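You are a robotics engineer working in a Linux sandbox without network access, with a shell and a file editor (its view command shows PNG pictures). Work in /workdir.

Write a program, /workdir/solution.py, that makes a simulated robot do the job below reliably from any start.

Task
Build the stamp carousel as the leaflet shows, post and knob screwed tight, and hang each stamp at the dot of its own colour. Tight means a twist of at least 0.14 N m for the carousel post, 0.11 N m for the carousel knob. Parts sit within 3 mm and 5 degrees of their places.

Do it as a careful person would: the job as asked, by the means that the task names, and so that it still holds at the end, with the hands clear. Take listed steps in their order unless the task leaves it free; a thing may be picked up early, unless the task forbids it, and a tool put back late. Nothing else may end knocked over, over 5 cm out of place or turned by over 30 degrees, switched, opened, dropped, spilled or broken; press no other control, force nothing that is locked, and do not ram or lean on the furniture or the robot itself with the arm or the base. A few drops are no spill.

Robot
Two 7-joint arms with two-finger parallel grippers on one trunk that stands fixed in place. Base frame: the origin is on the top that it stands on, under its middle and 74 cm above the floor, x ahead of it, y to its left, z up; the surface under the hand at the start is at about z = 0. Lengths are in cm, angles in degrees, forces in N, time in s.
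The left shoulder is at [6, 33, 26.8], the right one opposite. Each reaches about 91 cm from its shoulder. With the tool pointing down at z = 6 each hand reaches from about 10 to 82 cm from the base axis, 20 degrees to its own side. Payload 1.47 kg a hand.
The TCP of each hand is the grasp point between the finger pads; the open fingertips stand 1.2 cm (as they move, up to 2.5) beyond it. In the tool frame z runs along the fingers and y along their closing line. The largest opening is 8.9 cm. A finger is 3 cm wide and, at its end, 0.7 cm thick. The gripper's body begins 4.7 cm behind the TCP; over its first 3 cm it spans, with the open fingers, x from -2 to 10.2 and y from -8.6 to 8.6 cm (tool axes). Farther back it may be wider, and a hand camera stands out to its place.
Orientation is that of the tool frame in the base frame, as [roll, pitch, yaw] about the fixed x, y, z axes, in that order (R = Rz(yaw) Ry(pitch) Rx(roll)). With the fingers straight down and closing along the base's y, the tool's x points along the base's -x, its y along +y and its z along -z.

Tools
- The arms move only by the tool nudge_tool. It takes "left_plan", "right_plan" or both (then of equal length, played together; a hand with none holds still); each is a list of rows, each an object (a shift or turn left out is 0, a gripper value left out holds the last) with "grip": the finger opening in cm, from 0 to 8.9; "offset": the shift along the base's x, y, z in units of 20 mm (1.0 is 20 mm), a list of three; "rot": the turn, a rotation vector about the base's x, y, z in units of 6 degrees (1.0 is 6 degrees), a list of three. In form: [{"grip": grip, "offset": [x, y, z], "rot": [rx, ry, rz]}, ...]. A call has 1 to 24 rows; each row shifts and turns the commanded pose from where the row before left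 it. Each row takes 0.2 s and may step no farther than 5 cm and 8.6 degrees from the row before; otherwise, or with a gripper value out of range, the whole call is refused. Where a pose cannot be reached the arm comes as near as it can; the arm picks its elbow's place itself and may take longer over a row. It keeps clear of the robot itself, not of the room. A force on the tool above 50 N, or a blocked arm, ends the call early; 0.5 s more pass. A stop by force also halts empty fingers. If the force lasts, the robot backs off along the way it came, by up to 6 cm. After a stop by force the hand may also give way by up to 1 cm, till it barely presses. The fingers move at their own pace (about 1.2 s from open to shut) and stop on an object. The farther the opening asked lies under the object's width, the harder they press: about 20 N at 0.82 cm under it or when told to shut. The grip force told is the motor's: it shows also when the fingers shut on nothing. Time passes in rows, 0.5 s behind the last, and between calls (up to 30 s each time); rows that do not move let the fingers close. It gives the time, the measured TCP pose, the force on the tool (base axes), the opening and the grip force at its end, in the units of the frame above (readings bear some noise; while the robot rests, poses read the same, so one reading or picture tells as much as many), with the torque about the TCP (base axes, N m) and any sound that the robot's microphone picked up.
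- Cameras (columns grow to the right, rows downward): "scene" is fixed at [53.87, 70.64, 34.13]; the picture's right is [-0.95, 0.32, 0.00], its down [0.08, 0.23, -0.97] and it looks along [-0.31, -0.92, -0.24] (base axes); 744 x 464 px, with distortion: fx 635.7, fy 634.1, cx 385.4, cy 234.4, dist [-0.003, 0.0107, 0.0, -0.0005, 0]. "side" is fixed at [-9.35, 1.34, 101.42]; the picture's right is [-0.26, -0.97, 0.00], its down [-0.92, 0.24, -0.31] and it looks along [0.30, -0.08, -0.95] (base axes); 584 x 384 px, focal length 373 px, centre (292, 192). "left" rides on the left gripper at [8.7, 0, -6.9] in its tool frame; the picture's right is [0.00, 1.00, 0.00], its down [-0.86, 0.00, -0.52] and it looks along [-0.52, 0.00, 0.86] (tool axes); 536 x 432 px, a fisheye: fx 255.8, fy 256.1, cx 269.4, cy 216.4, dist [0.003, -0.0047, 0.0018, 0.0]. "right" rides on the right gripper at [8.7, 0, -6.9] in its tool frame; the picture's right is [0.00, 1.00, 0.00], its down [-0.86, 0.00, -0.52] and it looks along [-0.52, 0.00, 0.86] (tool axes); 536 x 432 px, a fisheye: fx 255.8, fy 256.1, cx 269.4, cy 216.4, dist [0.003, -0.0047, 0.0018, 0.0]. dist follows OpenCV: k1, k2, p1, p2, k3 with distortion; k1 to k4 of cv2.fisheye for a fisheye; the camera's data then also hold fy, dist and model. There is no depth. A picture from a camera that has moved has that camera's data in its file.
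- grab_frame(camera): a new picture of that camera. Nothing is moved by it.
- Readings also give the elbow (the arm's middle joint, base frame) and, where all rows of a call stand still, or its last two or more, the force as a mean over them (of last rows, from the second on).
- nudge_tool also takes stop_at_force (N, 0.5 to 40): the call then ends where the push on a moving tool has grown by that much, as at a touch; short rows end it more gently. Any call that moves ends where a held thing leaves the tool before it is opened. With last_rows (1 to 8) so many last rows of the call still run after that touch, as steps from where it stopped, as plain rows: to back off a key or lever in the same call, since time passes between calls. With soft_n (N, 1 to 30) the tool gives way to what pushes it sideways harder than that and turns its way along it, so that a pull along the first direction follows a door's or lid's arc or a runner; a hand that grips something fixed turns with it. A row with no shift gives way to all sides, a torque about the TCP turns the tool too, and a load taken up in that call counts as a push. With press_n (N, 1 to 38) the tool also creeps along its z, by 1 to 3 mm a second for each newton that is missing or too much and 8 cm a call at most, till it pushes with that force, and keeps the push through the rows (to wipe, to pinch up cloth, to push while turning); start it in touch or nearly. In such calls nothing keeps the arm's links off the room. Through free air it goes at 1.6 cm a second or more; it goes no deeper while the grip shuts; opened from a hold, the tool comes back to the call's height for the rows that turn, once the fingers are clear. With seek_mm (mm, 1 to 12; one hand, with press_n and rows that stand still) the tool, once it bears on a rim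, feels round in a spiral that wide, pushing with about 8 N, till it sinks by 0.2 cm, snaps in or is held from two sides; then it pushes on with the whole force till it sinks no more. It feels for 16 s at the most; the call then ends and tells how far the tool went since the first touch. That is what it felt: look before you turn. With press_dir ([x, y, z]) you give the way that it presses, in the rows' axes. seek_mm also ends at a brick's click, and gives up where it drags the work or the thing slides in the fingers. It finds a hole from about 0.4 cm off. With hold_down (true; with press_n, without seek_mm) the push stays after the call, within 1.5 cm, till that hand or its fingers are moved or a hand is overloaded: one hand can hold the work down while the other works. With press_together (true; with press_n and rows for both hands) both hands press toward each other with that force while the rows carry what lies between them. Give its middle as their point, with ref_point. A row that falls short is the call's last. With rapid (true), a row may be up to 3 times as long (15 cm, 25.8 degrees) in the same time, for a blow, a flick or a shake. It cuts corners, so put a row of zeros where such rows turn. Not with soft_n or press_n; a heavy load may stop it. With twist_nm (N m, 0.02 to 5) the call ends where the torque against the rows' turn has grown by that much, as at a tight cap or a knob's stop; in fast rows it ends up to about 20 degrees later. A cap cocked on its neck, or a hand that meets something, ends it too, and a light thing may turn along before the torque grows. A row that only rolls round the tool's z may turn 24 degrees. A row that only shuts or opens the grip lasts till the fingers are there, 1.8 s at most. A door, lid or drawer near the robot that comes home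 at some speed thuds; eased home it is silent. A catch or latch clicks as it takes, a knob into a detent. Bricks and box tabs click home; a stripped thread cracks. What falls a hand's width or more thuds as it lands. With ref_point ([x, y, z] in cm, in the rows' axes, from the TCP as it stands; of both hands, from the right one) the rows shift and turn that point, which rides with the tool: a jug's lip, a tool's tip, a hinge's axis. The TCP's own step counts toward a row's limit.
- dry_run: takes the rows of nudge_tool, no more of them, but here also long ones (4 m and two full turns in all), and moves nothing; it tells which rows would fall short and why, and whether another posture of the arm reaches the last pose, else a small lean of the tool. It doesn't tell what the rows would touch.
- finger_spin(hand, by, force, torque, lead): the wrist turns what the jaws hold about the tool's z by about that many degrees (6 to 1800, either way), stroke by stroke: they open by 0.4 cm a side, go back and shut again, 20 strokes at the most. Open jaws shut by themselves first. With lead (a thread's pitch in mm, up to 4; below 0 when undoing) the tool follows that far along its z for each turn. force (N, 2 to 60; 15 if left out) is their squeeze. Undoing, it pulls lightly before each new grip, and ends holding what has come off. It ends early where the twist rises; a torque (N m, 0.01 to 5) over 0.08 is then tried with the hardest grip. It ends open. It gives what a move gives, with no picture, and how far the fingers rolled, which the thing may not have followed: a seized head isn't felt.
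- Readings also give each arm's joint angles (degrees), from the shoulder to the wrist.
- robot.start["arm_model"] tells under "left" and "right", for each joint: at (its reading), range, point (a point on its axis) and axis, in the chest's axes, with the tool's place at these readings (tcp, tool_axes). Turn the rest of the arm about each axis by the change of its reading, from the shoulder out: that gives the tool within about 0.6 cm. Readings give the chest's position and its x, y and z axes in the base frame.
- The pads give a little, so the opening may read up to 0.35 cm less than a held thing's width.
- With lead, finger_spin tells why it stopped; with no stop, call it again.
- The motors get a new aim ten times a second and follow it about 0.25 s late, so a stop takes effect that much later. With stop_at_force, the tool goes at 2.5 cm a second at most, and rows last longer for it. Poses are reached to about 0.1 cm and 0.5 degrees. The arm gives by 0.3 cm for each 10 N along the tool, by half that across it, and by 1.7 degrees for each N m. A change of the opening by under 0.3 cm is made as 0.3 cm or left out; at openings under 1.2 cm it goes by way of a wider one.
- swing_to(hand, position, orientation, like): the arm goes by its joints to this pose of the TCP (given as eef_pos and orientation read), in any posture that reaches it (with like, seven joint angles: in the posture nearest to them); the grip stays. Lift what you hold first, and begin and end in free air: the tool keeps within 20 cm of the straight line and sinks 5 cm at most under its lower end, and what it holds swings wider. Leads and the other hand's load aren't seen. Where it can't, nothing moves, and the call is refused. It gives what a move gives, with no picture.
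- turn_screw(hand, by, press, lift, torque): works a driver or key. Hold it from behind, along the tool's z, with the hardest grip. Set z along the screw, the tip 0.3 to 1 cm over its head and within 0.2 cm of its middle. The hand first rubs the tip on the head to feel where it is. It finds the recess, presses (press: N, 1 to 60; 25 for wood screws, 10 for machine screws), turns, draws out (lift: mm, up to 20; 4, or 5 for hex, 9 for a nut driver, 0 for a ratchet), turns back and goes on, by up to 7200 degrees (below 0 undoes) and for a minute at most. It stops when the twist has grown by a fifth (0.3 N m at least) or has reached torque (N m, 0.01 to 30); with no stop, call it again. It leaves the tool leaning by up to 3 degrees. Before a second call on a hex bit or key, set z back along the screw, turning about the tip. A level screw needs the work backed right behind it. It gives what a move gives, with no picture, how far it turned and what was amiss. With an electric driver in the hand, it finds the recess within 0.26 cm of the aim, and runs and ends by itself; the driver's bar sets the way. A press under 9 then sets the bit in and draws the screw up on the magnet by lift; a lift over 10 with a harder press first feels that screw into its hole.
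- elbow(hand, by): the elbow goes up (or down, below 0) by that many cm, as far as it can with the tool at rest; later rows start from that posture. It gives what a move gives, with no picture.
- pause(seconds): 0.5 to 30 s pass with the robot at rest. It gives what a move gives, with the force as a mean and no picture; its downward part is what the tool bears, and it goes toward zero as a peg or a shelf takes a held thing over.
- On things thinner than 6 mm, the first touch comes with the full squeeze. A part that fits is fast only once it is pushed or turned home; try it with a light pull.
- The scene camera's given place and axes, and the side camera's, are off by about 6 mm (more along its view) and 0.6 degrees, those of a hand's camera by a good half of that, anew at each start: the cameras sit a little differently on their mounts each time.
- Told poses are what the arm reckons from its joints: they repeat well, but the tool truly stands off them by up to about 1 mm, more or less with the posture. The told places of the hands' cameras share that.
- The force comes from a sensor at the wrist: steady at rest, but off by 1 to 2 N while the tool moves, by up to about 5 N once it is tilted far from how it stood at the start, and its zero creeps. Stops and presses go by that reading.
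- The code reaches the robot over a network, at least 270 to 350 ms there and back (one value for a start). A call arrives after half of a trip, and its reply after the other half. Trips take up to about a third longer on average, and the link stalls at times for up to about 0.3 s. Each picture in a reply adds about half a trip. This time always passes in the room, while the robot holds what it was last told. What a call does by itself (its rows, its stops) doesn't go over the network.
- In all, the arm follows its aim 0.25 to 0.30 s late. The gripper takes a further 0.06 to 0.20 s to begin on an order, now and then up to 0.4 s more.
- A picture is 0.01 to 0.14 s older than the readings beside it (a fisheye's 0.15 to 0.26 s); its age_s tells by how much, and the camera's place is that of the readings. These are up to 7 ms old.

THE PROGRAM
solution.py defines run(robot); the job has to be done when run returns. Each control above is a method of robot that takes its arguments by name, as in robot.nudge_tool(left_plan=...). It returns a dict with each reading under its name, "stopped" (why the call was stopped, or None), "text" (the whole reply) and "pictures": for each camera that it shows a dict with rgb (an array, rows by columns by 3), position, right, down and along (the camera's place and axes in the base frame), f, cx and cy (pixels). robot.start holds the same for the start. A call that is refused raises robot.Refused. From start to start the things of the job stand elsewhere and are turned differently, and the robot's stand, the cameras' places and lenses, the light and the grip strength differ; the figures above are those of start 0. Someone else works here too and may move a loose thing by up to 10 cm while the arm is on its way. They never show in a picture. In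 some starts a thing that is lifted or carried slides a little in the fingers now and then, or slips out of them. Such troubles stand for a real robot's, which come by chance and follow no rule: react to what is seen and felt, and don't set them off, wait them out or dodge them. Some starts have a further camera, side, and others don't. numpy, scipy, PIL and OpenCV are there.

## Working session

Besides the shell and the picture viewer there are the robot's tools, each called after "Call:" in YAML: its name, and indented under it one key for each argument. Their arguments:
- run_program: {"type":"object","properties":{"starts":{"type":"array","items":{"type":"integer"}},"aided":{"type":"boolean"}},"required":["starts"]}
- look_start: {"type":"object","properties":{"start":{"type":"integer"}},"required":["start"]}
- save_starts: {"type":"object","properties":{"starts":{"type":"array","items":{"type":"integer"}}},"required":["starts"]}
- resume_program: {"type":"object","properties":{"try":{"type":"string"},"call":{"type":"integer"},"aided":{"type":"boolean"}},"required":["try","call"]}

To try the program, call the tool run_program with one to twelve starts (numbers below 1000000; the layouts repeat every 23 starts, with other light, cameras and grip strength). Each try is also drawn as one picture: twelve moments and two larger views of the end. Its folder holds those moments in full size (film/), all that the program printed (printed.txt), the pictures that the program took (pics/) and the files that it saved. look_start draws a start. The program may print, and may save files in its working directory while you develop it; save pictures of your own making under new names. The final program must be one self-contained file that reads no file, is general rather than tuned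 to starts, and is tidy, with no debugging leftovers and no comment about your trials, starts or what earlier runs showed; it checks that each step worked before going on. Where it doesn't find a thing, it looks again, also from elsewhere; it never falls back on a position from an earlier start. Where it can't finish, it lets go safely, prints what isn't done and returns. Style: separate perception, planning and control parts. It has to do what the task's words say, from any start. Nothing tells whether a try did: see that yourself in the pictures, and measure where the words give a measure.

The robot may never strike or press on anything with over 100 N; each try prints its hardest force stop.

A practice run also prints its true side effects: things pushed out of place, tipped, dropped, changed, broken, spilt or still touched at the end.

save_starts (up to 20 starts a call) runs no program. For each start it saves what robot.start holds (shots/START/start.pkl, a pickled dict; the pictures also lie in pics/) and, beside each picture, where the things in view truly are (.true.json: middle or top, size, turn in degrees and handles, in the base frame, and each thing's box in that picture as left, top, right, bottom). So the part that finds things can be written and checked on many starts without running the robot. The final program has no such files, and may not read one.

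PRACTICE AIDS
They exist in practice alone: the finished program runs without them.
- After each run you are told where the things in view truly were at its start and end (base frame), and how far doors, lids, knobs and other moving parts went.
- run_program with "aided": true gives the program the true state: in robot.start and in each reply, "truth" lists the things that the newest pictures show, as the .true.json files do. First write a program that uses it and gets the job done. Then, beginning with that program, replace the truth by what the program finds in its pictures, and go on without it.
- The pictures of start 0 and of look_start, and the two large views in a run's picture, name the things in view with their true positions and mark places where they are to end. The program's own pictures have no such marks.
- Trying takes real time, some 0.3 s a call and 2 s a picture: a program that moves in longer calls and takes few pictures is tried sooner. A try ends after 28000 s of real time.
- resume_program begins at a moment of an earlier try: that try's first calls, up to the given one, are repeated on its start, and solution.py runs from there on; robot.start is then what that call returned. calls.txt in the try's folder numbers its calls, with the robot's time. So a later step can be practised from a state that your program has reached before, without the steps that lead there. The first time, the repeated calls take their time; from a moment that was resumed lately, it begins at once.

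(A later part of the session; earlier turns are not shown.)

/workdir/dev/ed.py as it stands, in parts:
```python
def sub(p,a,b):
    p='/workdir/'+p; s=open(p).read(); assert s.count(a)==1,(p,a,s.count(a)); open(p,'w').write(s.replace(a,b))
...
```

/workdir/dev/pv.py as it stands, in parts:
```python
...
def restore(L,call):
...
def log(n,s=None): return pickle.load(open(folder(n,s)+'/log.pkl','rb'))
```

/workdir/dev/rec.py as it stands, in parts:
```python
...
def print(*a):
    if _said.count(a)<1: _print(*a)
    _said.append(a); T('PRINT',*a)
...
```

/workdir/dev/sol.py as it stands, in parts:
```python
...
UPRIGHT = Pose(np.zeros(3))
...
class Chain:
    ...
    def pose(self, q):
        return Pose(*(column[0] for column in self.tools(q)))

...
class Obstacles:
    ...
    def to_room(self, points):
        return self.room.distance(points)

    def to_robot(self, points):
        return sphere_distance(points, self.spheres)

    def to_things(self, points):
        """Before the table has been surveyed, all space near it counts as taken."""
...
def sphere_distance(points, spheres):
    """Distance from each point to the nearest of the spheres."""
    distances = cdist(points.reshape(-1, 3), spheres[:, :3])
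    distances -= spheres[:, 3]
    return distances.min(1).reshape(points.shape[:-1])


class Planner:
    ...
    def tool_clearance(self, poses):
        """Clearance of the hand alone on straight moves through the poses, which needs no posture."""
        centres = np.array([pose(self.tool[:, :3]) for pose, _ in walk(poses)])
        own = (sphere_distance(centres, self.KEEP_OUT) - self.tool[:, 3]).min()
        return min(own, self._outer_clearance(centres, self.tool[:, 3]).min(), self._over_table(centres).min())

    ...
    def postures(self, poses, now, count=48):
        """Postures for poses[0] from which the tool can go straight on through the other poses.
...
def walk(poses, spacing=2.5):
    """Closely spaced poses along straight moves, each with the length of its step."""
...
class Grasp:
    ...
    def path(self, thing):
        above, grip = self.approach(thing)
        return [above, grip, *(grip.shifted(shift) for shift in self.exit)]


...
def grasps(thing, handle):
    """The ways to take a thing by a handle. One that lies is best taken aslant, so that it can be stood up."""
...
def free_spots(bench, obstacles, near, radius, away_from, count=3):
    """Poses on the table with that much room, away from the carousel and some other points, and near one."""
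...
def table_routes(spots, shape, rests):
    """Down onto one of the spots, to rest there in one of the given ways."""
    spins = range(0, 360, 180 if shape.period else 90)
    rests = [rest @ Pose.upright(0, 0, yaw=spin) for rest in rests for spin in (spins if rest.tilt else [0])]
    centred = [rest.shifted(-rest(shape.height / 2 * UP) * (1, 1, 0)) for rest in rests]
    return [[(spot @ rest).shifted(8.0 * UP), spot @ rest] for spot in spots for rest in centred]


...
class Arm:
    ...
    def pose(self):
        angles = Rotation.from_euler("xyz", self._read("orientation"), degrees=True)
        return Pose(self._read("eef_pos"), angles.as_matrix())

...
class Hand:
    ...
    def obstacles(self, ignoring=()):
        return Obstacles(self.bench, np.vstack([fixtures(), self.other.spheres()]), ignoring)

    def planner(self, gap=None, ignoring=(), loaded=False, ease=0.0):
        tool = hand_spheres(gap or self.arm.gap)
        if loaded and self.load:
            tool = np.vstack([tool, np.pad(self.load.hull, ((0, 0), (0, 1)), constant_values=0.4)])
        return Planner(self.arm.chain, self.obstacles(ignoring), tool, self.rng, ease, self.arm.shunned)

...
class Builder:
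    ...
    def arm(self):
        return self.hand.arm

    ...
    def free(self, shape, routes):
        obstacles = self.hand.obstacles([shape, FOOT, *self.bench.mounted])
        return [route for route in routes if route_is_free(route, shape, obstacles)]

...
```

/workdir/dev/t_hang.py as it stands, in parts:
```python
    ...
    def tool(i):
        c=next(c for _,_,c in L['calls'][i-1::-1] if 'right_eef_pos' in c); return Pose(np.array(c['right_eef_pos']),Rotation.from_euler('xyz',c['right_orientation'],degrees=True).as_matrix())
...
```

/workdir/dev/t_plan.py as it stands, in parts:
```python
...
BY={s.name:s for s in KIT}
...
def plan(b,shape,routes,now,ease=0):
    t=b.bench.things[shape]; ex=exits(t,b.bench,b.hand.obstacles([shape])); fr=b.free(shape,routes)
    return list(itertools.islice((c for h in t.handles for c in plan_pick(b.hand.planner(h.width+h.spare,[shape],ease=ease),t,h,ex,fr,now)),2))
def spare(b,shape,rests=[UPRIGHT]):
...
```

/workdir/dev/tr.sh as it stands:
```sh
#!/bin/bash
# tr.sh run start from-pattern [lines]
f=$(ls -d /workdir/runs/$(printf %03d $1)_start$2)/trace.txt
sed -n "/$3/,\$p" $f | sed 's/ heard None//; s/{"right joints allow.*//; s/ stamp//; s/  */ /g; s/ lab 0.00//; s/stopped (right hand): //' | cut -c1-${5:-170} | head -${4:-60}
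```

```bash
cd /workdir && cat src/28_find* src/30_bench*
```

```text
# Scores of a fit from which a thing counts as seen, and as plainly seen.
SEEN, PLAIN = 0.33, 0.55


def tones(rgb):
    """Colours in the terms of PAINTS."""
    red, green, blue = np.moveaxis(np.log(rgb + 0.03), -1, 0)
    return np.stack([(red + green + blue) / 3, red - green, blue - green], -1)


def likeness(tone, paint):
    """From one where the tone is that of the paint to zero where it is clearly another."""
    middle, leeway = np.array(PAINTS[paint], np.float32)
    excess = (np.abs(tone - middle) - leeway).clip(0) / (0.35 * leeway + (0.0, 0.012, 0.015))
    return np.exp(-(excess ** 2).sum(-1))


class Evidence:
    """What several pictures together say of the space over the table.

    odds tell how likely a thing is at each place: it is seldom beside the leaflet and never in a wall.
    """
    CELL, LEVELS = 0.4, 50

    def __init__(self, pictures, room):
        self.pictures, self.wall = pictures, room.walls[0]
        self.points = grid(np.arange(-8, 68, self.CELL), self.wall.point[1] + np.arange(-6, 92, self.CELL))
        ahead = room.leaflet.distance(self.points)
        self.odds = (self.wall.distance(self.points) > 0.3) * (ahead > -9) * np.where(ahead > -1, 1.0, 0.7)
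        self._levels, self._layers = {}, {}

    def level(self, index):
        """For each picture the tones at that height, and where it shows them."""
        if index not in self._levels:
            points = self.points + (index + 0.5) * self.CELL * UP
            self._levels[index] = (
                np.array([tones(picture.colours(points)) for picture in self.pictures], np.float16),
                np.array([picture.shows(points) for picture in self.pictures]))
        return self._levels[index]

    def layer(self, paint, index):
        """The share of the pictures that show the paint at each point of that height. Broad wood is no stamp's."""
        if (paint, index) not in self._layers:
            tone, seen = self.level(index)
            share = ((likeness(tone, paint) * seen).sum(0) / (seen.sum(0) + 1)).astype(np.float32)
            self._layers[paint, index] = ndimage.white_tophat(share, 9) if paint == "wood" else share
        return self._layers[paint, index]

    def vacant(self, things):
        """Which cells of the space are outside the things."""
        cells = np.ones((*self.points.shape[:2], self.LEVELS), bool)
        heights = (np.arange(self.LEVELS)[:, None] + 0.5) * self.CELL * UP
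        for thing in things:
            near = norm((self.points - thing.middle)[..., :2]) < norm((thing.hull - thing.middle)[:, :2]).max() + 1.5
            cells[near] &= barrel_distance(self.points[near][:, None] + heights, barrels_of([thing])) > 0.1
        return cells

    def _mean_over(self, paint, offsets, vacant):
        width, depth = self.points.shape[:2]
        total = np.zeros((width, depth), np.float32)
        for i, j, k in np.floor(offsets / self.CELL + (0.5, 0.5, 0)).astype(int).clip((-99, -99, 0), None):
            source = np.s_[max(i, 0):width + min(i, 0), max(j, 0):depth + min(j, 0)]
            target = np.s_[max(-i, 0):width - max(i, 0), max(-j, 0):depth - max(j, 0)]
            total[target] += self.layer(paint, k)[source] * (1 if vacant is None else vacant[source][..., k])
        return total / len(offsets)

    def matches(self, shape, rest, vacant):
        """The likeliest poses of a shape that rests in that way in and over vacant cells, with their scores."""
        vacant = vacant if rest is ON_PLATE else np.logical_and.accumulate(vacant, 2)
        probes = [(paint, rest(points), vacant) for paint, points in (shape.lying_probes if rest.tilt else shape.probes)]
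        probes += [("plate" if rest is ON_PLATE else "bare", surround(shape, rest) + floor_of(rest) * UP, None)]
        period = shape.period if rest.tilt < 1 or rest.tilt > 179 else 360
        reach = max(norm(points[:, :2]).max() for _, points, _ in probes)
        best, yaws = np.full(self.odds.shape, -np.inf), np.zeros(self.odds.shape)
        for yaw in np.arange(0, max(period, 1), np.clip(50 / reach, 5, 20)):
            score = np.mean([np.log(0.08 + self._mean_over(paint, points @ turn(UP, yaw).T, cells))
                             for paint, points, cells in probes], 0)
            yaws[score > best] = yaw
            best = np.maximum(best, score)
        best = np.exp(best) * self.odds
        peaks = np.argwhere(best == ndimage.maximum_filter(best, 7))
        peaks = peaks[np.argsort(-best[tuple(peaks.T)])[:20]]
        return [(best[i, j], Pose.upright(*self.points[i, j, :2], yaw=yaws[i, j]) @ rest) for i, j in peaks]

    def free_matches(self, shape, lead, vacant, count=3000):
        """Likely poses of any kind in the vacant cells, the best first.

        They are sought round the blobs of one of the shape's paints, the one with the number lead.
        """
        def score(middles, rots):
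            total = 1.0 * (middles[:, 2] + (rots[:, 2] @ (shape.hull - core).T).min(1) > -0.4)
            for (_, points), volume in zip(probes, volumes):
                cells = (middles[:, None] + (points - core) @ rots.transpose(0, 2, 1) - corner) / self.CELL
                total *= 0.08 + ndimage.map_coordinates(volume, np.moveaxis(cells, -1, 0), order=1).mean(1)
            return total

        probes, corner = shape.lying_probes, self.points[0, 0] + self.CELL / 2 * UP
        core = probes[lead][1].mean(0)
        volumes = [np.stack([self.layer(paint, k) for k in range(vacant.shape[2])], -1) for paint, _ in probes]
        volumes[lead] = (volumes[lead] - 2 * ndimage.uniform_filter(volumes[lead], 13, mode="constant")).clip(0)
        volumes = [volume * vacant for volume in volumes]
        dense, rng, matches = ndimage.uniform_filter(volumes[lead], 3), np.random.default_rng(0), []
        peaks = np.argwhere((dense == ndimage.maximum_filter(dense, 9)) & (dense > 0.15))
        for peak in peaks[np.argsort(-dense[tuple(peaks.T)])[:15]]:
            middles, rots = corner + peak * self.CELL, np.eye(3)
            for shift, angle in ((0.6, 180), (0.3, 20), (0.15, 10)):
                turns = Rotation.from_rotvec(rng.normal(0, angle, (count, 3)), degrees=True).as_matrix()
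                middles = np.resize(middles, (count, 3)) + rng.normal(0, shift, (count, 3))
                rots = turns @ np.resize(rots, turns.shape)
                scores = score(middles, rots)
                best = np.argsort(-scores)[:40]
                middles, rots = middles[best], rots[best]
            matches.append((scores.max(), Pose(middles[0] - rots[0] @ core, rots[0])))
        return [pose for _, pose in sorted(matches, key=lambda match: -match[0])]


def floor_of(rest):
    return rest.pos[2] if rest is ON_PLATE else 0.0


@functools.lru_cache(maxsize=None)
def surround(shape, rest):
    """Points on the table just round a resting shape."""
    hulls = [cv2.convexHull(rest(points)[:, :2].astype(np.float32)) for _, points in shape.filling]
    plan = np.vstack(hulls)[:, 0]
    around = np.random.default_rng(0).uniform(plan.min(0) - 1.5, plan.max(0) + 1.5, (600, 2))
    apart = np.array([min(-cv2.pointPolygonTest(hull, point, True) for hull in hulls) for point in around])
    return np.pad(scattered(around[(apart > 0.5) & (apart < 1.0)], 20), ((0, 0), (0, 1)))


def best_views(thing, pictures, count=5):
    """The pictures that show the thing largest."""
    points = thing.pose(np.vstack([points for _, points in thing.shape.probes]))
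    size = [picture.shows(points).mean() / norm(picture.camera.pos - thing.pose.pos) for picture in pictures]
    return [pictures[i] for i in np.argsort(size)[::-1][:count] if size[i] > 0]


def paint_match(thing, pictures, others=()):
    """How well the pictures show the thing's paints where they belong. Dots may bear a sheen; a near hand shades."""
    shares, weights = [], []
    shaded = any(norm(picture.tool.pos - thing.middle) < 16 for picture in pictures)
    for paint, points in thing.shape.probes:
        points, own = thing.pose(points), [solid for solid in thing.shape.solids if solid.paint in (paint, "sheet")]
        rgb = np.vstack([picture.colours(points)[picture.shows(points, [thing, *others], own)] for picture in pictures])
        readings = [rgb] + shaded * [1.6 * rgb] + (len(points) == 1) * [(rgb - 0.15).clip(0), (rgb - 0.3).clip(0)]
        if len(rgb):
            shares.append(likeness(tones(np.array(readings)), paint).max(0).mean())
            weights.append(min(len(rgb) / len(points), 0.5))
    return float(np.exp(np.average(np.log(0.08 + np.array(shares)), weights=weights))) if shares else 0.0


def has_vanished(thing, picture, others):
    """Whether the picture shows bare table where the thing should be."""
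    points = thing.pose(np.vstack([points for _, points in thing.shape.probes]))
    seen = picture.shows(points, others)
    return (seen.mean() > 0.8 and likeness(tones(picture.colours(points[seen])), "bare").mean() > 0.7
            and paint_match(thing, [picture], others) < 0.35)


def is_other_stamp(stamp, pictures, others):
    """Whether what was taken for this stamp looks clearly more like one of another colour."""
    views = best_views(stamp, pictures)
    match = {shape: paint_match(Thing(shape, stamp.pose), views, others) for shape in DISC_OF}
    return max(match.values()) > match[stamp.shape] + 0.15


def read_label(stamp, pictures, others=()):
    """A stamp with its front on the side that looks less like bare wood; any other thing as it is."""
    if stamp.shape not in DISC_OF:
        return stamp
    along = np.linspace(-1, 1, 7) * (stamp.shape.length / 2 - 0.6)
    lead = stamp.label
    for side, picture in itertools.product((1, -1), pictures):
        face = stamp.pose([(side * 0.98, y, z) for y in along for z in (0.55, 0.72, 0.9)])
        ray, seen = picture.camera.pos - face.mean(0), picture.shows(face, [stamp, *others])
        pixels = picture.focal[0] * side * (ray @ stamp.pose.rot[:, 0]) / (ray @ ray)
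        if pixels > 1.5 and seen.mean() > 0.5:
            _, red, blue = tones(picture.colours(face[seen])).mean(0)
            lead += side * np.clip(0.27 - (red - blue), -0.1, 0.1) * min(pixels - 1.5, 4.0)
    return replace(stamp, pose=stamp.pose @ Pose.upright(0, 0, yaw=0 if lead >= 0 else 180), label=abs(lead))


def fit_on_table(thing, pictures, reach, others=()):
    """Fit a resting thing, which can only slide and turn. Returns it with a score up to about one."""
    turns = thing.shape.period or not thing.stands
    span, frame = (reach, reach, 0, 0, 0, 16 if turns else 0), Pose.upright(*thing.middle[:2])
    best = fit(thing, pictures, span, frame, others)
    if isinstance(thing.shape, Stamp) and thing.stands and best.support < 0.6:
        turned = [best.at(best.pose @ Pose.upright(0, 0, yaw=yaw)) for yaw in (-60, -30, 30, 60, 90)]
        best = max([best] + [fit(stamp, pictures, span, frame, others) for stamp in turned], key=lambda t: t.support)
    return best, best.support * paint_match(best, pictures, others)


def fit_on_post(disc, pictures, others):
    """Fit a mounted disc, which spins and rocks.

    Its dots tell which fork is which, but only pictures from several sides show them reliably;
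    with fewer, the disc is taken to have turned as little as may be.
    """
    def spun(thing, angle):
        return thing.at(thing.pose @ Pose.upright(0, 0, yaw=angle))

    best = fit(disc, pictures, (0.15, 0.15, 0.12, 2.5, 2.5, 10), others=others)
    if best.support < 0.55:
        rough = max((fit(spun(disc, angle), pictures, (0.7, 0.7, 0, 0, 0, 10), others=others)
                     for angle in np.arange(0, disc.shape.bearings[1], 15)), key=lambda thing: thing.support)
        again = fit(rough, pictures, (0.15, 0.15, 0.12, 2.5, 2.5, 3), others=others)
        best = again if again.support > best.support + 0.05 else best
    alike = [spun(best, angle) for angle in disc.shape.bearings]
    if len(pictures) > 3:
        return max(alike, key=lambda thing: paint_match(thing, pictures, others))
    return min(alike, key=lambda thing: abs(wrap(thing.pose.yaw - disc.pose.yaw)))


def fit_in_hand(load, picture):
    """Fit a held thing, given in the tool's frame.

    One picture says little about depth, so the thing is taken to sit as it was gripped, but for a
    small slide along its axis, unless the picture plainly shows it elsewhere between the pads.
    """
    shape, thing, closing = load.shape, load.at(picture.tool @ load.pose), picture.tool.rot[:, 1]
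    if abs(thing.pose.axis @ closing) > 0.9:
        return load
    axis = unit(thing.pose.axis - (thing.pose.axis @ closing) * closing)
    frame = Pose(picture.tool((0, 0, PAD_DEPTH)), np.column_stack([np.cross(closing, axis), closing, axis]))
    swing, spin = min(3.0, 14.0 / max(shape.handle.height, shape.radius)), 12 if shape.period else 0
    snug, wide = (0.3 * (shape in DISC_OF.values()), 0.06, 0.4, 0.5, swing, spin), (0.9, 0.06, 1.2, 0.5, 9, spin)
    sags = np.arange(0, min(shape.height - shape.handle.height + 0.8, 3.5), 0.6)[:, None] * unit(closing[2] * closing - UP)
    near, *lower = (fit(thing.at(thing.pose.shifted(sag)), [picture], snug, frame) for sag in sags)
    sunk = max(near, *lower, key=lambda other: other.support)
    far = max(sunk, *(fit(other, [picture], wide, frame) for other in (thing, sunk)),
              key=lambda other: other.support + 0.12 * (other is sunk))
    slid = near.support < min(far.support - 0.15, 0.7) and norm(far.hull - near.hull).max() > 0.45
    best = far if slid else near
    return best.at(picture.tool.inverse() @ best.pose) if best.support > SEEN else replace(load, support=best.support)


def find(shape, evidence, known, rests):
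    """The best match for the shape where no known thing is, and its score; None and 0 if none."""
    vacant = evidence.vacant(known)
    matches = sorted((match for rest in rests for match in evidence.matches(shape, rest, vacant)), key=lambda m: -m[0])
    found = [(None, 0.0)]
    for rank, (score, pose) in enumerate(matches[:24]):
        plain = max(match for _, match in found) > PLAIN
        if score < 0.25 or plain and (rank > 3 or score < 0.7 * matches[0][0]):
            break
        thing = Thing(shape, pose)
        thing, match = fit_on_table(thing, best_views(thing, evidence.pictures), 0.9, known)
        found.append((thing, match * (evidence.wall.distance(thing.hull).min() > -0.5)))
    return max(found, key=lambda pair: pair[1])


def find_astray(shape, evidence, known, places):
    """Like find, for a shape that has come to lean or lie on something else, not far from one of the places."""
    near = (np.min([norm(evidence.points - place) for place in places], 0) < 20) & (evidence.odds > 0)
    vacant, found = evidence.vacant(known)[..., :34] & near[..., None], [(None, 0.0)]
    for lead in range(len(shape.probes[:2])):
        for rough in evidence.free_matches(shape, lead, vacant)[:2]:
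            views = best_views(Thing(shape, rough), evidence.pictures)
            for spin in range(0, 180 if shape in DISC_OF else 1, 45) if views else ():
                thing = Thing(shape, rough @ Pose.upright(0, 0, yaw=spin))
                for span in ((0.6, 0.6, 0.6, 14, 14, 25), (0.3, 0.3, 0.3, 6, 6, 10)):
                    thing = fit(thing, views, span, Pose(thing.middle, thing.pose.rot), known)
                found.append((thing, thing.support * paint_match(thing, views, known)))
    return max(found, key=lambda pair: pair[1])


class Clutter:
    """Whatever else stands on the table: the space through which no picture shows bare table."""
    LEVELS = range(1, 36, 2)

    def __init__(self, evidence, known, room):
        ground = evidence.points + 0.6 * UP
        solid = (barrel_distance(ground, barrels_of(known)) > 1.6) & (room.distance(ground) > 1.5)
        layers = []
        for index in self.LEVELS:
            tone, seen = evidence.level(index)
            bare = ((likeness(tone, "bare") > 0.5) & seen).sum(0)
            solid = ndimage.binary_opening(solid & (seen.sum(0) > 1) & (bare <= 0.15 * seen.sum(0)), np.ones((2, 2)))
            layers.append(ndimage.maximum_filter(solid, 2)[::2, ::2])
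        self.cell, self.corner = 2 * evidence.CELL, ground[0, 0]
        free = ~np.stack(layers, -1)
        self.field = ndimage.distance_transform_edt(free) * self.cell - 0.6 if not free.all() else free * 100.0

    def distance(self, points):
        cells = (points - self.corner) / self.cell
        inside = cells.clip(0, np.array(self.field.shape) - 1)
        return np.hypot(ndimage.map_coordinates(self.field, np.moveaxis(inside, -1, 0), order=1).clip(0),
                        norm(cells - inside) * self.cell)


def barrels_of(things):
    """The enclosing cylinders of things, in the base frame."""
    return np.vstack([np.zeros((0, 7))] + [
        np.column_stack([thing.pose(b[:, :3]), thing.pose(b[:, 3:6]), b[:, 6]])
        for thing in things for b in [thing.shape.barrels]])


def barrel_distance(points, barrels):
    """Distance from each point to the nearest of the cylinders."""
    if not len(barrels):
        return np.full(points.shape[:-1], np.inf)
    middle, along = (barrels[:, :3] + barrels[:, 3:6]) / 2, barrels[:, 3:6] - barrels[:, :3]
    height = points @ unit(along).T - (middle * unit(along)).sum(1)
    squared = (points ** 2).sum(-1)[..., None] - 2 * points @ middle.T + (middle ** 2).sum(1) - height ** 2
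    out, over = np.sqrt(squared.clip(0)) - barrels[:, 6], np.abs(height) - norm(along) / 2
    return (np.hypot(out.clip(0), over.clip(0)) + np.maximum(out, over).clip(None, 0)).min(-1)
class Bench:
    """What is known of the table: the room, the parts of the kit, and whatever else stands there."""

    def __init__(self, room):
        self.room, self.clutter, self.calibrated = room, None, False
        self.things, self.mounted, self._doubted, self._last_seen = {}, set(), {}, {}

    def others(self, *shapes):
        return [thing for shape, thing in self.things.items() if shape not in shapes]

    def loose(self):
        return [shape for shape in self.things if shape.handle and shape not in self.mounted]

    def is_complete(self, held):
        """Whether all parts are accounted for, and the loose ones were seen clearly."""
        return set(KIT) <= {held, *self.things} and all(self.things[shape].support > 0.45 for shape in self.loose())

    def neighbours(self, shape, reach=16.0):
        """The loose parts near a part, the nearest first."""
        apart = {other: norm(self.things[other].middle - self.things[shape].middle) - other.radius
                 for other in self.loose() if other is not shape}
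        return sorted((other for other in apart if apart[other] < reach), key=apart.get)

    def forget(self, shape):
        if shape in self.things:
            self._last_seen[shape] = self.things.pop(shape).middle
        self.mounted.discard(shape)

    def seat(self, shape):
        """Where a part belongs on the carousel as that now stands."""
        if shape in DISC_OF:
            return self.things[DISC_OF[shape]].pose @ DISC_OF[shape].place_of(shape)
        yaw = self.things[LARGE_DISC].pose.yaw if shape is SMALL_DISC else 0.0
        return Pose.upright(*self.things[FOOT].pose.pos[:2], SEAT[shape], yaw)

    def put(self, thing, mounted=False):
        """Note where a thing is; what rides on it goes along."""
        shape = thing.shape
        if shape in self.things and (shape is FOOT or shape in self.mounted):
            motion = thing.pose @ self.things[shape].pose.inverse()
            riders = self.mounted if shape is FOOT else [s for s in self.mounted if DISC_OF.get(s) is shape]
            self.things.update({s: self.things[s].at(motion @ self.things[s].pose) for s in riders})
        self.things[shape] = thing
        self.mounted |= {shape} if mounted else set()

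    def note_wall(self, pictures):
        wall = find_wall(pictures)
        self.room = replace(self.room, walls=(wall,)) if wall else self.room

    def refit(self, shape, pictures, needed=SEEN):
        """Look for a resting thing where it was last seen, and tell whether it is there."""
        others, views = self.others(shape), best_views(self.things[shape], pictures)
        thing, score = fit_on_table(self.things[shape], views, 0.7, others) if views else (None, 0.0)
        if score > needed:
            self.put(read_label(thing, pictures, others))
        return score > needed

    def gone(self, picture):
        """The loose parts that the picture shows to have left their places."""
        return [shape for shape in self.loose() if norm(self.things[shape].middle - picture.camera.pos) < 40
                and has_vanished(self.things[shape], picture, self.others(shape))]

    def doubt(self, shape):
        """Note that a picture did not show a part, and tell whether that is news: a survey outweighs one picture."""
        before, self._doubted[shape] = self._doubted.get(shape, np.inf), self.things[shape].middle
        return norm(self._doubted[shape] - before) > 0.6

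    def refit_carousel(self, pictures, disc=None):
        """Follow the carousel by the given disc, else by its highest one or its foot, and tell whether it is seen."""
        disc = disc or next((disc for disc in (SMALL_DISC, LARGE_DISC) if disc in self.mounted), None)
        if not disc:
            return self.refit(FOOT, pictures)
        level = self.things[disc].at(Pose.upright(*self.seat(disc).pos, self.things[disc].pose.yaw))
        others = self.others(disc)
        thing = fit_on_post(level, best_views(level, pictures), others)
        outline = sum(len(Trace(thing, picture, others, 1).points) for picture in pictures) * EDGE_SPACING
        seen = outline > 25 and thing.support > 0.4 and paint_match(thing, pictures, others) > 0.45
        if seen:
            self._put_disc(thing)
        return seen

    def _put_disc(self, thing):
        self.put(self.things[FOOT].at(Pose.upright(*thing.middle[:2])))
        self.put(thing)

    def refit_mounted(self, shape, pictures, needed=0.7 * SEEN):
        """Measure a part that isn't a disc on the carousel, and tell whether it is seen near its seat."""
        span = (0.7, 0.4, 0.05, 2, 2, 16) if shape in DISC_OF else (0.2, 0.2, 0.8, 0, 0, 0)
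        seat, others = self.seat(shape), self.others(shape)
        backward = shape in self.mounted and abs(wrap(self.things[shape].pose.yaw - seat.yaw)) > 90
        thing = Thing(shape, seat @ Pose.upright(0, 0, yaw=180 * backward), label=0.5)
        views = best_views(thing, pictures, 3)
        thing = fit(thing, views, span, thing.pose @ Pose(shape.handle.height * UP), others)
        seen = thing.support * paint_match(thing, views, others) > needed if views else False
        if seen:
            self.put(read_label(thing, views, others), mounted=True)
        return seen

    def sits_well(self, stamp, distance, angle):
        """Whether a stamp was last seen in its fork, within that distance and angle of its place."""
        if stamp not in self.mounted:
            return False
        seat, thing = self.seat(stamp), self.things[stamp]
        return (norm(thing.middle - thing.at(seat).middle) < distance
                and norm(rotvec(thing.pose.rot @ seat.rot.T)) < angle)

    def take_stock(self, pictures, held=None):
        """Check every resting thing against the pictures of a survey, and seek those that are not there."""
        mount = pictures[0].mount
        if not self.calibrated:
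            foot, _ = find(FOOT, Evidence(pictures, self.room), [], FOOT.stands)
            if not foot:
                return
            calibrate(mount, [foot], pictures, (4, 3, 2, 1.5, 1))
            self.note_wall(pictures)
            self.room = replace(self.room, leaflet=find_leaflet(pictures, self.room.walls[0]) or self.room.leaflet)
        evidence = Evidence(pictures, self.room)
        if self.mounted and not self.refit_carousel(pictures):
            self._seek_carousel(evidence)
        elsewhere = {held, FOOT, *self.mounted} if self.mounted else {held}
        missing = [shape for shape in KIT
                   if shape not in elsewhere and not (shape in self.things and self.refit(shape, pictures, 0.45))]
        for shape in missing:
            self.forget(shape)
        for shape in missing:
            self._seek(shape, evidence)
        if not self.calibrated:
            for thing in calibrate(mount, [thing for thing in self.others() if thing.stands], pictures, (1.5, 1, 0.8)):
                self.put(thing)
            self.calibrated = True
        self.clutter = Clutter(evidence, self.others(), self.room)

    def _seek_carousel(self, evidence):
        shape = LARGE_DISC if LARGE_DISC in self.mounted else FOOT
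        thing, score = find(shape, evidence, [], [Pose(SEAT.get(shape, 0.0) * UP)])
        if score > SEEN * 0.7:
            self.put(thing) if shape is FOOT else self._put_disc(thing)

    def _seek(self, shape, evidence):
        known = self.others(shape)
        if DISC_OF.get(shape) in self.mounted and self.refit_mounted(shape, evidence.pictures, SEEN):
            return
        thing, score = find(shape, evidence, known, shape.stands)
        if score < PLAIN and shape.falls:
            thing, score = max((thing, score), find(shape, evidence, known, shape.falls), key=lambda pair: pair[1])
        if score < PLAIN and shape in self._last_seen and shape.handle:
            places = [self._last_seen[shape], *(other.middle for other in known if other.shape is FOOT)]
            astray, match = find_astray(shape, evidence, known, places)
            thing, score = (astray, match) if match > max(score + 0.12, 0.42) else (thing, score)
        if score > SEEN and not (shape in DISC_OF and is_other_stamp(thing, evidence.pictures, known)):
            self.put(read_label(thing, evidence.pictures, known))
```

```bash
cd /workdir && cat dev/t_lie.py dev/judge.py dev/rec.py dev/build.py dev/ed.py
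```

```text
from t_plan import *
rng=np.random.default_rng(int(sys.argv[1]))
for a in sys.argv[2:]:
    n,s,call=map(int,a.split('/')); b=restore(log(n,s),call); B=b.bench
    for trial in range(3):
        sh=rng.choice([x for x in B.loose() if x in DISC_OF and DISC_OF[x] in B.mounted]); old=B.things[sh]
        for _ in range(100):
            t=Thing(sh,Pose.upright(*old.middle[:2],0,rng.uniform(0,360))@sh.falls[rng.integers(2)]@Pose.upright(0,0,yaw=180*rng.integers(2)))
            ob=b.hand.obstacles([sh])
            if min(ob.to_things(t.hull).min(),ob.to_room(t.hull).min(),ob.to_robot(t.hull).min())>0: break
        B.put(t); out=[]; t0=time.time()
        for step in range(5):
            t=B.things[sh]; out.append('(%d,%d y%d t%d)'%(*t.middle[:2],t.pose.yaw,t.pose.tilt))
            ch=plan(b,sh,hanging_routes(B,sh),b.arm.joints)
            if ch: out.append('HUNG '+desc(ch[0][2])); break
            for ease,(rests,size) in itertools.product((0,.7),[([UPRIGHT],sh.radius),(sh.falls,sh.height/2+1)]):
                spots=free_spots(B,b.hand.obstacles([sh]),t.middle*(1,1,0),max(size,2.5),())
                if rests is sh.falls and not ease: spots=handy_spots(b.hand.planner(sh.handle.width+SPARE,[sh]),spots,b.arm.joints)
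                R=b.free(sh,table_routes(spots,sh,rests)); ch=plan(b,sh,R,b.arm.joints,ease)
                if ch:
                    g=ch[0][2]; c=plan_place(b.hand.planner(g.opening,[sh],ease=.4),sh,g.pose.inverse(),R,ch[0][1])
                    out.append(desc(g)+' e%.1f'%ease); B.put(t.at(R[c[0][2]][-1])); break
            else: out.append('STUCK'); break
        print(a,sh.name[:5],' '.join(out),'%.0fs'%(time.time()-t0),flush=True); B.put(old)
"judge.py run: final state from the last truth in each aided log"
from pv import *
import re
for d in sorted(glob.glob('/workdir/runs/%03d_start*'%int(sys.argv[1])),key=lambda d:int(d.split('start')[1])):
    if not os.path.exists(d+'/log.pkl'): continue
    L=pickle.load(open(d+'/log.pkl','rb')); T={}
    for _,_,c in L['calls']:
        for t in c.get('truth') or []: T[t['name']]=t
    worst=[0,0,'','']
    for disc,nm in ((LARGE_DISC,'large fork disc'),(SMALL_DISC,'small fork disc')):
        D=Pose.upright(*T[nm]['centre'][:2],T[nm]['centre'][2]-1.1,T[nm]['yaw'])
        for st in disc.stamps:
            t=T[st.name.replace(' ',' knob ')]; p=D@disc.place_of(st); e=norm((p(st.height/2*UP)-t['centre'])[:2]); a=max(abs(wrap(t['yaw']-90-p.yaw)),t['tilt'])
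            if e>worst[0]: worst[0]=e; worst[2]=st.name[:5]
            if a>worst[1]: worst[1]=a; worst[3]=st.name[:5]
    tr=open(d+'/trace.txt').read()
    print(d.split('/')[-1],'%.2f %s %.0f %s'%(worst[0],worst[2],worst[1],worst[3]),'discs %d'%wrap(T['small fork disc']['yaw']-T['large fork disc']['yaw']),'wrench',re.findall(r'wrench \S+ (\S+)',tr),re.findall(r'rss \d+',tr),'spins',[(int(c['fingers rolled']),(c['stopped'] or '')[-7:]) for n,_,c in L['calls'] if n=='finger_spin' and (c['stopped'] or c['fingers rolled']<890)],set(re.findall(r'up to \d+ N|limit at \d+|crack',tr)))
import sys, pickle, time, traceback, io
_LOG=open('trace.txt','w',buffering=1)
def T(*a): _LOG.write('[%d] '%len(REC.calls)+' '.join(str(x) for x in a)+'\n')
_print=print
_said=[]
def print(*a):
    if _said.count(a)<1: _print(*a)
    _said.append(a); T('PRINT',*a)
np.set_printoptions(precision=2,suppress=True,linewidth=200)
LIMIT=1500
class Recorder:
    def __init__(s, robot):
        s._r=robot; s.start=robot.start; s.Refused=robot.Refused; s.calls=[]; s.notes=[]
    def __getattr__(s,name):
        f=getattr(s._r,name)
        def call(**kw):
            if len(s.calls)>LIMIT: raise RuntimeError('call budget')
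            try: r=f(**kw)
            except s.Refused as e:
                s.calls.append((name,kw,{'refused':str(e)})); T('REFUSED',name,str(e)[:120]); raise
            c={k:v for k,v in r.items() if k not in('pictures','text')}; c['pictures']={k:{a:b for a,b in v.items() if a!='rgb'} for k,v in r.get('pictures',{}).items()}
            s.calls.append((name,kw,c))
            if name=='swing_to' and not r.get('stopped') and np.abs(np.array(r[kw['hand']+'_joint angles'])-kw['like']).max()>15: T('DEVIATED',np.round(kw['like']),r[kw['hand']+'_joint angles'])
            if name=='finger_spin' and not r.get('stopped') and r['fingers rolled']<870: T('SPINTEXT',r['text'][-260:].replace('\n',' / '))
            if r.get('stopped') or r.get('heard') or name=='finger_spin' or 'seek_mm' in kw:
                T('  ~',name,'seek' if 'seek_mm' in kw else '',(r.get('stopped') or '')[:70],'heard',r.get('heard'),r.get('right_eef_pos'),r.get('right_contact_force'),{k:v for k,v in c.items() if not k.startswith(('left_','right_','chest','pictures','stopped','truth','heard','right joints','clock'))})
            return r
        return call
    def save(s): pickle.dump(dict(start=s.start,calls=s.calls,notes=s.notes),open('log.pkl','wb'))
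def _spy(cls,name,after=None,before=None):
    f=getattr(cls,name)
    def g(self,*a,**k):
        pre=before(self,*a,**k) if before else None
        r=f(self,*a,**k)
        if after: after(self,r,pre,*a,**k)
        return r
    setattr(cls,name,g)
def _P(p): return '%s y%.1f t%.1f'%(p.pos,p.yaw,p.tilt)
def _note(kind,t): REC.notes.append((len(REC.calls),kind,t.shape.name,t.pose.pos,t.pose.rot))
def _refit(self,r,pre,shape,pics,*a):
    t=self.things[shape]
    if len(pics)<3 or not r: T('refit',shape.name,r,'d',t.pose.pos-pre.pose.pos,'yaw %.1f tilt %.1f sup %.2f paint %.2f lab %.2f'%(wrap(t.pose.yaw-pre.pose.yaw),t.pose.tilt,t.support,paint_match(t,pics,self.others(shape)),t.label)); _note('refit',t)
def _mounted(self,r,pre,shape,pics,*a):
    if shape not in self.things: return
    t=self.things[shape]; d=self.seat(shape).inverse()@t.pose
    T('mounted',shape.name,r,'rel',d(shape.height/2*UP)-shape.height/2*UP,rotvec(d.rot),'sup %.2f paint %.2f'%(t.support,paint_match(t,pics,self.others(shape)))); _note('mounted',t)
_was=lambda self,shape,*a: self.things.get(shape)
_spy(Bench,'refit',_refit,_was); _spy(Bench,'refit_mounted',_mounted,_was)
def _car(self,r,pre,pics,disc=None):
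    d=disc or next((d for d in (SMALL_DISC,LARGE_DISC) if d in self.mounted),None)
    if d: _refit(self,r,pre[d],d,pics)
_spy(Bench,'refit_carousel',_car,lambda self,*a: dict(self.things))
_spy(Bench,'take_stock',lambda self,r,pre,*a: (T('stock: missing',[s.name for s in KIT if s not in self.things],'lying',[t.shape.name for t in self.others() if not t.stands],'changed',[(t.shape.name,_P(t.pose)) for t in self.others() if pre and (t.shape not in pre or pose_distance(t.pose,pre[t.shape].pose)>.5)],'leaflet %.1f'%self.room.leaflet.point[0]),[_note('stock',t) for t in self.others()]),lambda self,*a: dict(self.things))
def _looked(self,pic,pre):
    if self.load:
        d=self.load.pose@pre.pose.inverse(); g=np.array([0,0,PAD_DEPTH])
        T('inhand',self.load.shape.name,'d',d(g)-g,rotvec(d.rot),'sup %.2f'%self.load.support); _note('hand',pic.load[0])
_spy(Hand,'look',_looked,lambda self: self.load)
_spy(Hand,'take',None,lambda self,t,g: T('take',t.shape.name,_P(t.pose),'side %.0f lean %.0f w %.1f exit %d'%(g.pose.yaw,np.degrees(np.arctan2(g.pose.rot[2,0],-g.pose.rot[2,2])),g.width,len(g.exit))))
_spy(Hand,'release',None,lambda self,t,mounted=False: T('release',t.shape.name,'off',self.held().pose.pos-t.pose.pos,'F',self.arm.force))
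_spy(Hand,'lower',lambda self,r,pre,h,st: r and T('lower %.2f'%(self.held().pose.pos[2]-SEAT[self.load.shape]),'xy',(self.held().pose.pos-self.bench.seat(self.load.shape).pos)[:2],'F',self.arm.force))
_spy(Hand,'is_caught',lambda self,r,pre: T('caught',r,[c['right_contact_force'] for n,k,c in REC.calls[-5:] if n=='pause']))
_spy(Builder,'work_with',None,lambda self,h: h is not self.hand and T('work with',h.arm.side))
def _state(b): return dict(bench=b.bench,mount=b.hand.mount,load=b.hand.load,way_out=b.hand.way_out,tight=b.tight,stale=b.stale,aim=b.arm.aim,held=b.arm.held_width)
def _attempt(self,what,*a):
    T('=====',what,'cpu %.0f clock %s'%(time.process_time(),self.arm.reading.get('clock')))
    st=_state(self); st['bench']=dict(vars(self.bench)); st['mount']=self.right.mount.error
    for k in('mount','aim'): st[k]=(st[k].pos,st[k].rot)
    b=st['bench']; st['bench']=dict(things={s.name:(t.pose.pos,t.pose.rot,t.label) for s,t in b['things'].items()},mounted=[s.name for s in b['mounted']],walls=[(w.point,w.facing) for w in b['room'].walls],leaflet=(b['room'].leaflet.point,b['room'].leaflet.facing),clutter=b['clutter'] and vars(b['clutter']))
    st['load']=st['load'] and (st['load'].shape.name,st['load'].pose.pos,st['load'].pose.rot); st['way_out']=[(p.pos,p.rot) for p in st['way_out']]; st['tight']=[s.name for s in st['tight']]
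    REC.notes.append((len(REC.calls),'state',what,st))
_spy(Builder,'attempt',None,_attempt)
_spy(Arm,'unload',lambda self,r,pre,*a: T('  wrench . %.3f F'%r,pre-self.force),lambda self,*a: self.force)
_spy(Builder,'straighten',lambda self,r,pre,s: T('straightened',s.name,r))
import resource
_run=run
def run(robot):
    global REC
    REC=r=Recorder(robot); t=time.process_time()
    try: _run(r)
    except RuntimeError as e: print(e)
    finally: r.save(); T('cpu %.0f s, calls %d, rss %d'%(time.process_time()-t,len(r.calls),resource.getrusage(0).ru_maxrss/1024))
import sys,glob
upto=[a for a in sys.argv[1:] if a.isdigit()]
extra=[a for a in sys.argv[1:] if not a.isdigit()]
parts=[f for f in sorted(glob.glob('/workdir/src/[0-9]*.py')) if not upto or int(f.split('/')[-1][:2])<=int(upto[0])]
text='\n\n'.join(open(f).read().rstrip()+'\n' for f in parts+extra)
compile(text,'solution.py','exec')
open('/workdir/solution.py','w').write(text); open('/workdir/dev/sol.py','w').write('\n\n'.join(open(f).read().rstrip()+'\n' for f in parts))
print(len(text.splitlines()),'lines')
def sub(p,a,b):
    p='/workdir/'+p; s=open(p).read(); assert s.count(a)==1,(p,a,s.count(a)); open(p,'w').write(s.replace(a,b))
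def cut(p,a,b,new):
    p='/workdir/'+p; s=open(p).read(); i=s.index(a); j=s.index(b,i) if b else len(s); open(p,'w').write(s[:i]+new+s[j:])
```

```bash
cd /workdir && python3 dev/build.py dev/rec.py && dev/tr.sh 36 38 "orange" 40 200
```

```text
2605 lines
[243] ===== hang the orange cpu 61 clock 596.8
[246] refit orange True d [-0.06 0.05 0. ] yaw 0.6 tilt 0.0 sup 0.68 paint 1.05 lab 1.01
[246] take orange [ 8.08 -46.68 0. ] y-32.2 t0.0 side -30 lean -20 w 2.2 exit 1
[251] ~ swing_to the held thing left the tool; the commanded pose heard thud [12.24, -50.09, 19.01] [-0.8, -0.4, 0.3] {'head pan, tilt': [-51.8, 61.0]}
[251] PRINT Trying to hang the orange: the part slipped out of the fingers.
[278] stock: missing [] lying ['orange'] changed [('orange stamp', '[ 8.58 -42.17 0.95] y-125.6 t88.0')] leaflet 50.0
[283] refit knob True d [-0.02 -0.01 -0. ] yaw 0.0 tilt 0.0 sup 0.92 paint 1.08
[283] take knob [ 21.35 -36.81 -0. ] y0.0 t0.0 side 30 lean -20 w 3.0 exit 1
[290] inhand knob d [0. 0.02 0. ] [-0.01 0.5 0. ] sup 0.69
[292] ~ nudge_tool stopped in row 23 (right hand): the force on the tool changed by as mu [36.14, -25.44, 3.46] [0.2, -0.3, 0.5] {'head pan, tilt': [-51.8, 61.0]}
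[292] release knob off [ 0.01 -0.04 -0.04] F [ 0.2 -0.3 0.5]
[299] refit grey True d [-0.03 0.01 0. ] yaw 1.6 tilt 0.0 sup 0.60 paint 1.08 lab 0.62
[299] take grey [ 15.76 -25.02 0. ] y-112.9 t0.0 side 0 lean 40 w 2.2 exit 1
[307] inhand grey d [ 0.01 0.03 -0.02] [ 0.24 -0.07 -0.36] sup 0.80
[309] ~ nudge_tool stopped in row 20 (right hand): the force on the tool changed by as mu [18.29, -69.18, 7.37] [0.1, 0.1, 0.6] {'head pan, tilt': [-51.8, 61.0]}
[309] release grey off [-0.06 0.06 0.07] F [0.1 0.1 0.6]
[311] work with left
[312] work with right
[313] PRINT Trying to hang the orange: the orange stamp can't be moved to a free spot.
[313] ===== hang the red cpu 113 clock 780.8
[317] refit red True d [-0.09 -0.06 0. ] yaw 0.8 tilt 0.0 sup 0.78 paint 1.02 lab 0.40
[320] refit red True d [-0.01 0.02 0. ] yaw -0.1 tilt 0.0 sup 0.69 paint 1.03 lab 0.71
[320] take red [ 25.32 -18.3 0. ] y173.0 t0.0 side -165 lean 0 w 2.2 exit 1
[327] inhand red d [ 0. -0. -0.06] [ 0.1 -0.44 -0.53] sup 0.69
[327] refit large disc True d [-0.09 -0.02 0.05] yaw 0.0 tilt 0.5 sup 0.71 paint 1.05
[330] release red off [-0.01 0.02 -0.03] F [ 0. -0.5 0.7]
[334] refit large disc True d [-0.01 -0. -0. ] yaw 0.1 tilt 0.1 sup 0.69 paint 1.06
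[334] mounted red True rel [ 0.01 0.02 -0. ] [-0.35 0.03 -1.05] sup 0.81 paint 1.06
[334] ===== hang the green cpu 115 clock 821.6
[338] refit green True d [-0.12 0.05 0. ] yaw 0.9 tilt 0.0 sup 0.68 paint 1.04 lab 1.04
[338] take green [ 27.49 -70.18 0. ] y-44.8 t0.0 side 0 lean 0 w 2.2 exit 1
[346] inhand green d [ 0. -0. 0.02] [-0.14 -0.17 0.1 ] sup 0.74
[346] refit large disc True d [ 0.03 -0.01 -0.09] yaw -0.1 tilt 0.3 sup 0.74 paint 0.88
[349] release green off [-0.04 -0.02 -0.01] F [ 0.1 -0.5 0.2]
[353] refit large disc True d [-0.01 -0.02 0.02] yaw 0.1 tilt 0.3 sup 0.69 paint 0.95
[353] mounted green True rel [0.13 0.02 0. ] [-1.04 1. 0.06] sup 0.74 paint 1.08
[353] ===== hang the yellow cpu 118 clock 857.1
[357] refit yellow True d [ 0.03 -0.03 0. ] yaw -0.4 tilt 0.0 sup 0.66 paint 1.04 lab 0.42
[360] refit yellow True d [-0.01 0.01 0. ] yaw -0.0 tilt 0.0 sup 0.62 paint 1.03 lab 0.82
[360] take yellow [ 16.98 -16.1 0. ] y36.4 t0.0 side 15 lean -20 w 2.2 exit 1
```

```bash
cd /workdir/dev && cat > e.py <<'E'
from ed import *
sub('dev/t_plan.py',"for h in t.handles for c","for h in t.handles+(t.shape.end_handles if ease and not t.stands else []) for c")
E
python3 e.py; cat > t_end.py <<'E'
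from t_plan import *
b=restore(log(36,38),313); B=b.bench; sh=BY['orange stamp']; t=B.things[sh]
print(t.pose.pos,t.pose.rot,t.middle)
for h in sh.end_handles:
    G=grasps(t,h); pl=b.hand.planner(h.width+h.spare,[sh],ease=.7)
    c=np.array([pl.tool_clearance(g.path(t)) for g in G]); print(len(G),c.max() if len(c) else None,(c>0).sum())
    for i in np.argsort(-c)[:3]:
        g=G[i]; p=t.pose@g.pose; print('   ',p.pos,p.axis,p.rot[:,1],c[i],bool(pl.postures(g.path(t),b.arm.joints)))
for rests,size in [([UPRIGHT],sh.radius),(sh.falls,sh.height/2+1)]:
    spots=free_spots(B,b.hand.obstacles([sh]),t.middle*(1,1,0),max(size,2.5),())
    R=b.free(sh,table_routes(spots,sh,rests)); t0=time.time(); ch=plan(b,sh,R,b.arm.joints,.7); print(len(ch),ch and (ch[0][2].width,(t.pose@ch[0][2].pose).pos,ch[0][2].exit),time.time()-t0)
E
python3 t_end.py
```

```text
[  8.58 -42.17   0.95] [[-0.02  0.81  0.58]
 [-0.03 -0.58  0.81]
 [ 1.   -0.    0.03]] [ 10.52 -39.47   1.07]
36 -0.14517026437501968 0
    [ 10.95 -43.16   3.15] [-0.19  0.18 -0.97] [-0.58 -0.81 -0.03] -0.14517026437501968 False
    [ 10.95 -43.16   3.15] [-0.19  0.18 -0.97] [-0.58 -0.81 -0.03] -0.14517026437501968 False
    [ 11.29 -43.41   3.27] [-0.39  0.32 -0.87] [0.58 0.81 0.03] -0.37783975178294016 False
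36 -1.6742401883754328 0
    [  8.49 -41.39   2.9 ] [-0.69  0.52 -0.5 ] [0.58 0.81 0.03] -1.6742401883754328 False
    [  8.25 -41.23   3.18] [-0.56  0.43 -0.71] [0.58 0.81 0.03] -1.805249298672492 False
    [  8.25 -41.23   3.18] [-0.56  0.43 -0.71] [-0.58 -0.81 -0.03] -1.810132970877869 False
36 -0.0948551045250583 0
    [ 11.61 -43.64   3.27] [-0.39  0.32 -0.87] [0.58 0.81 0.03] -0.0948551045250583 False
    [ 11.61 -43.64   3.27] [-0.39  0.32 -0.87] [0.58 0.81 0.03] -0.0948551045250583 False
    [ 11.13 -43.29   3.15] [-0.19  0.18 -0.97] [-0.58 -0.81 -0.03] -0.31025037624914686 False
36 -1.38558914349486 0
    [  8.8  -41.61   2.9 ] [-0.69  0.52 -0.5 ] [0.58 0.81 0.03] -1.38558914349486 False
    [  8.62 -41.49   3.18] [-0.56  0.43 -0.71] [0.58 0.81 0.03] -1.4778443457687844 False
    [  8.62 -41.49   3.18] [-0.56  0.43 -0.71] [-0.58 -0.81 -0.03] -1.4824801003159243 False
0 [] 0.7256791591644287
0 [] 0.8128116130828857
```

```bash
cd /workdir/dev && cat >> t_end.py <<'E'
def parts(pl,poses):
    c=np.array([pose(pl.tool[:,:3]) for pose,_ in walk(poses)]); r=pl.tool[:,3]; o=pl.obstacles; out={}
    for k,v in dict(keep=sphere_distance(c,pl.KEEP_OUT)-r,things=o.to_things(c)-r-.3*pl.strictness,room=o.to_room(c)-r-1.5*pl.strictness,robot=o.to_robot(c)-r-.8*pl.strictness).items():
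        i=np.unravel_index(v.argmin(),v.shape); out[k]=(round(v.min(),2),int(i[0]),pl.tool[i[1]])
    return out
for h in sh.end_handles[::2]+sh.side_handles:
    G=grasps(t,h); pl=b.hand.planner(h.width+h.spare,[sh],ease=.7)
    c=np.array([pl.tool_clearance(g.path(t)) for g in G])
    for i in np.argsort(-c)[:4:2]:
        print(h.width,(t.pose@G[i].pose).axis,parts(pl,G[i].path(t)))
E
python3 t_end.py | tail -10
```

```text
0 [] 0.7134048938751221
0 [] 0.7965362071990967
1.3 [-0.19  0.18 -0.97] {'keep': (np.float64(0.81), 4, array([-4.4,  0. , -9.8,  2.1])), 'things': (np.float64(-0.15), 4, array([ 9.2,  0. , -8.5,  2.1])), 'room': (np.float64(28.06), 4, array([ 9.2,  0. , -8.5,  2.1])), 'robot': (np.float64(2.33), 4, array([-1.1 , -1.65,  1.99,  0.5 ]))}
1.3 [-0.39  0.32 -0.87] {'keep': (np.float64(-0.38), 4, array([ 9.2,  0. , -8.5,  2.1])), 'things': (np.float64(1.24), 3, array([-4.4,  0. , -9.8,  2.1])), 'room': (np.float64(29.73), 4, array([-4.4,  0. , -9.8,  2.1])), 'robot': (np.float64(2.61), 4, array([1.1 , 1.65, 1.99, 0.5 ]))}
1.3 [-0.39  0.32 -0.87] {'keep': (np.float64(-0.09), 4, array([ 9.2,  0. , -8.5,  2.1])), 'things': (np.float64(0.96), 3, array([-4.4,  0. , -9.8,  2.1])), 'room': (np.float64(29.45), 4, array([-4.4,  0. , -9.8,  2.1])), 'robot': (np.float64(2.89), 4, array([1.1 , 1.65, 1.99, 0.5 ]))}
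1.3 [-0.19  0.18 -0.97] {'keep': (np.float64(0.99), 4, array([-4.4,  0. , -9.8,  2.1])), 'things': (np.float64(-0.31), 4, array([ 9.2,  0. , -8.5,  2.1])), 'room': (np.float64(27.9), 4, array([ 9.2,  0. , -8.5,  2.1])), 'robot': (np.float64(2.49), 4, array([-1.1 , -1.65,  1.99,  0.5 ]))}
2.25 [ 0.28  0.7  -0.66] {'keep': (np.float64(-3.37), 5, array([0.  , 2.38, 1.89, 0.5 ])), 'things': (np.float64(0.85), 5, array([0.  , 2.38, 1.89, 0.5 ])), 'room': (np.float64(29.83), 0, array([  0. ,  -1.5, -13.3,   3.6])), 'robot': (np.float64(0.24), 5, array([1.1 , 2.38, 1.89, 0.5 ]))}
2.25 [ 0.28  0.7  -0.66] {'keep': (np.float64(-3.37), 5, array([ 0.  , -2.38,  1.89,  0.5 ])), 'things': (np.float64(0.85), 5, array([ 0.  , -2.38,  1.89,  0.5 ])), 'room': (np.float64(29.83), 0, array([  0. ,   1.5, -13.3,   3.6])), 'robot': (np.float64(0.24), 5, array([-1.1 , -2.38,  1.89,  0.5 ]))}
4.0 [ 0.51  0.72 -0.47] {'keep': (np.float64(-1.59), 4, array([ 1.1 , -3.25,  1.64,  0.5 ])), 'things': (np.float64(5.11), 4, array([ 1.1 , -3.25,  1.64,  0.5 ])), 'room': (np.float64(25.47), 0, array([  0. ,   1.5, -13.3,   3.6])), 'robot': (np.float64(0.02), 4, array([-1.1 , -3.25,  1.64,  0.5 ]))}
4.0 [ 0.17  0.24 -0.96] {'keep': (np.float64(-1.85), 4, array([-1.1 ,  3.25,  1.64,  0.5 ])), 'things': (np.float64(4.5), 4, array([-1.1 ,  3.25,  1.64,  0.5 ])), 'room': (np.float64(32.45), 4, array([-1.1 , -3.25,  1.64,  0.5 ])), 'robot': (np.float64(-0.13), 4, array([-1.1 ,  3.25,  1.64,  0.5 ]))}
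```

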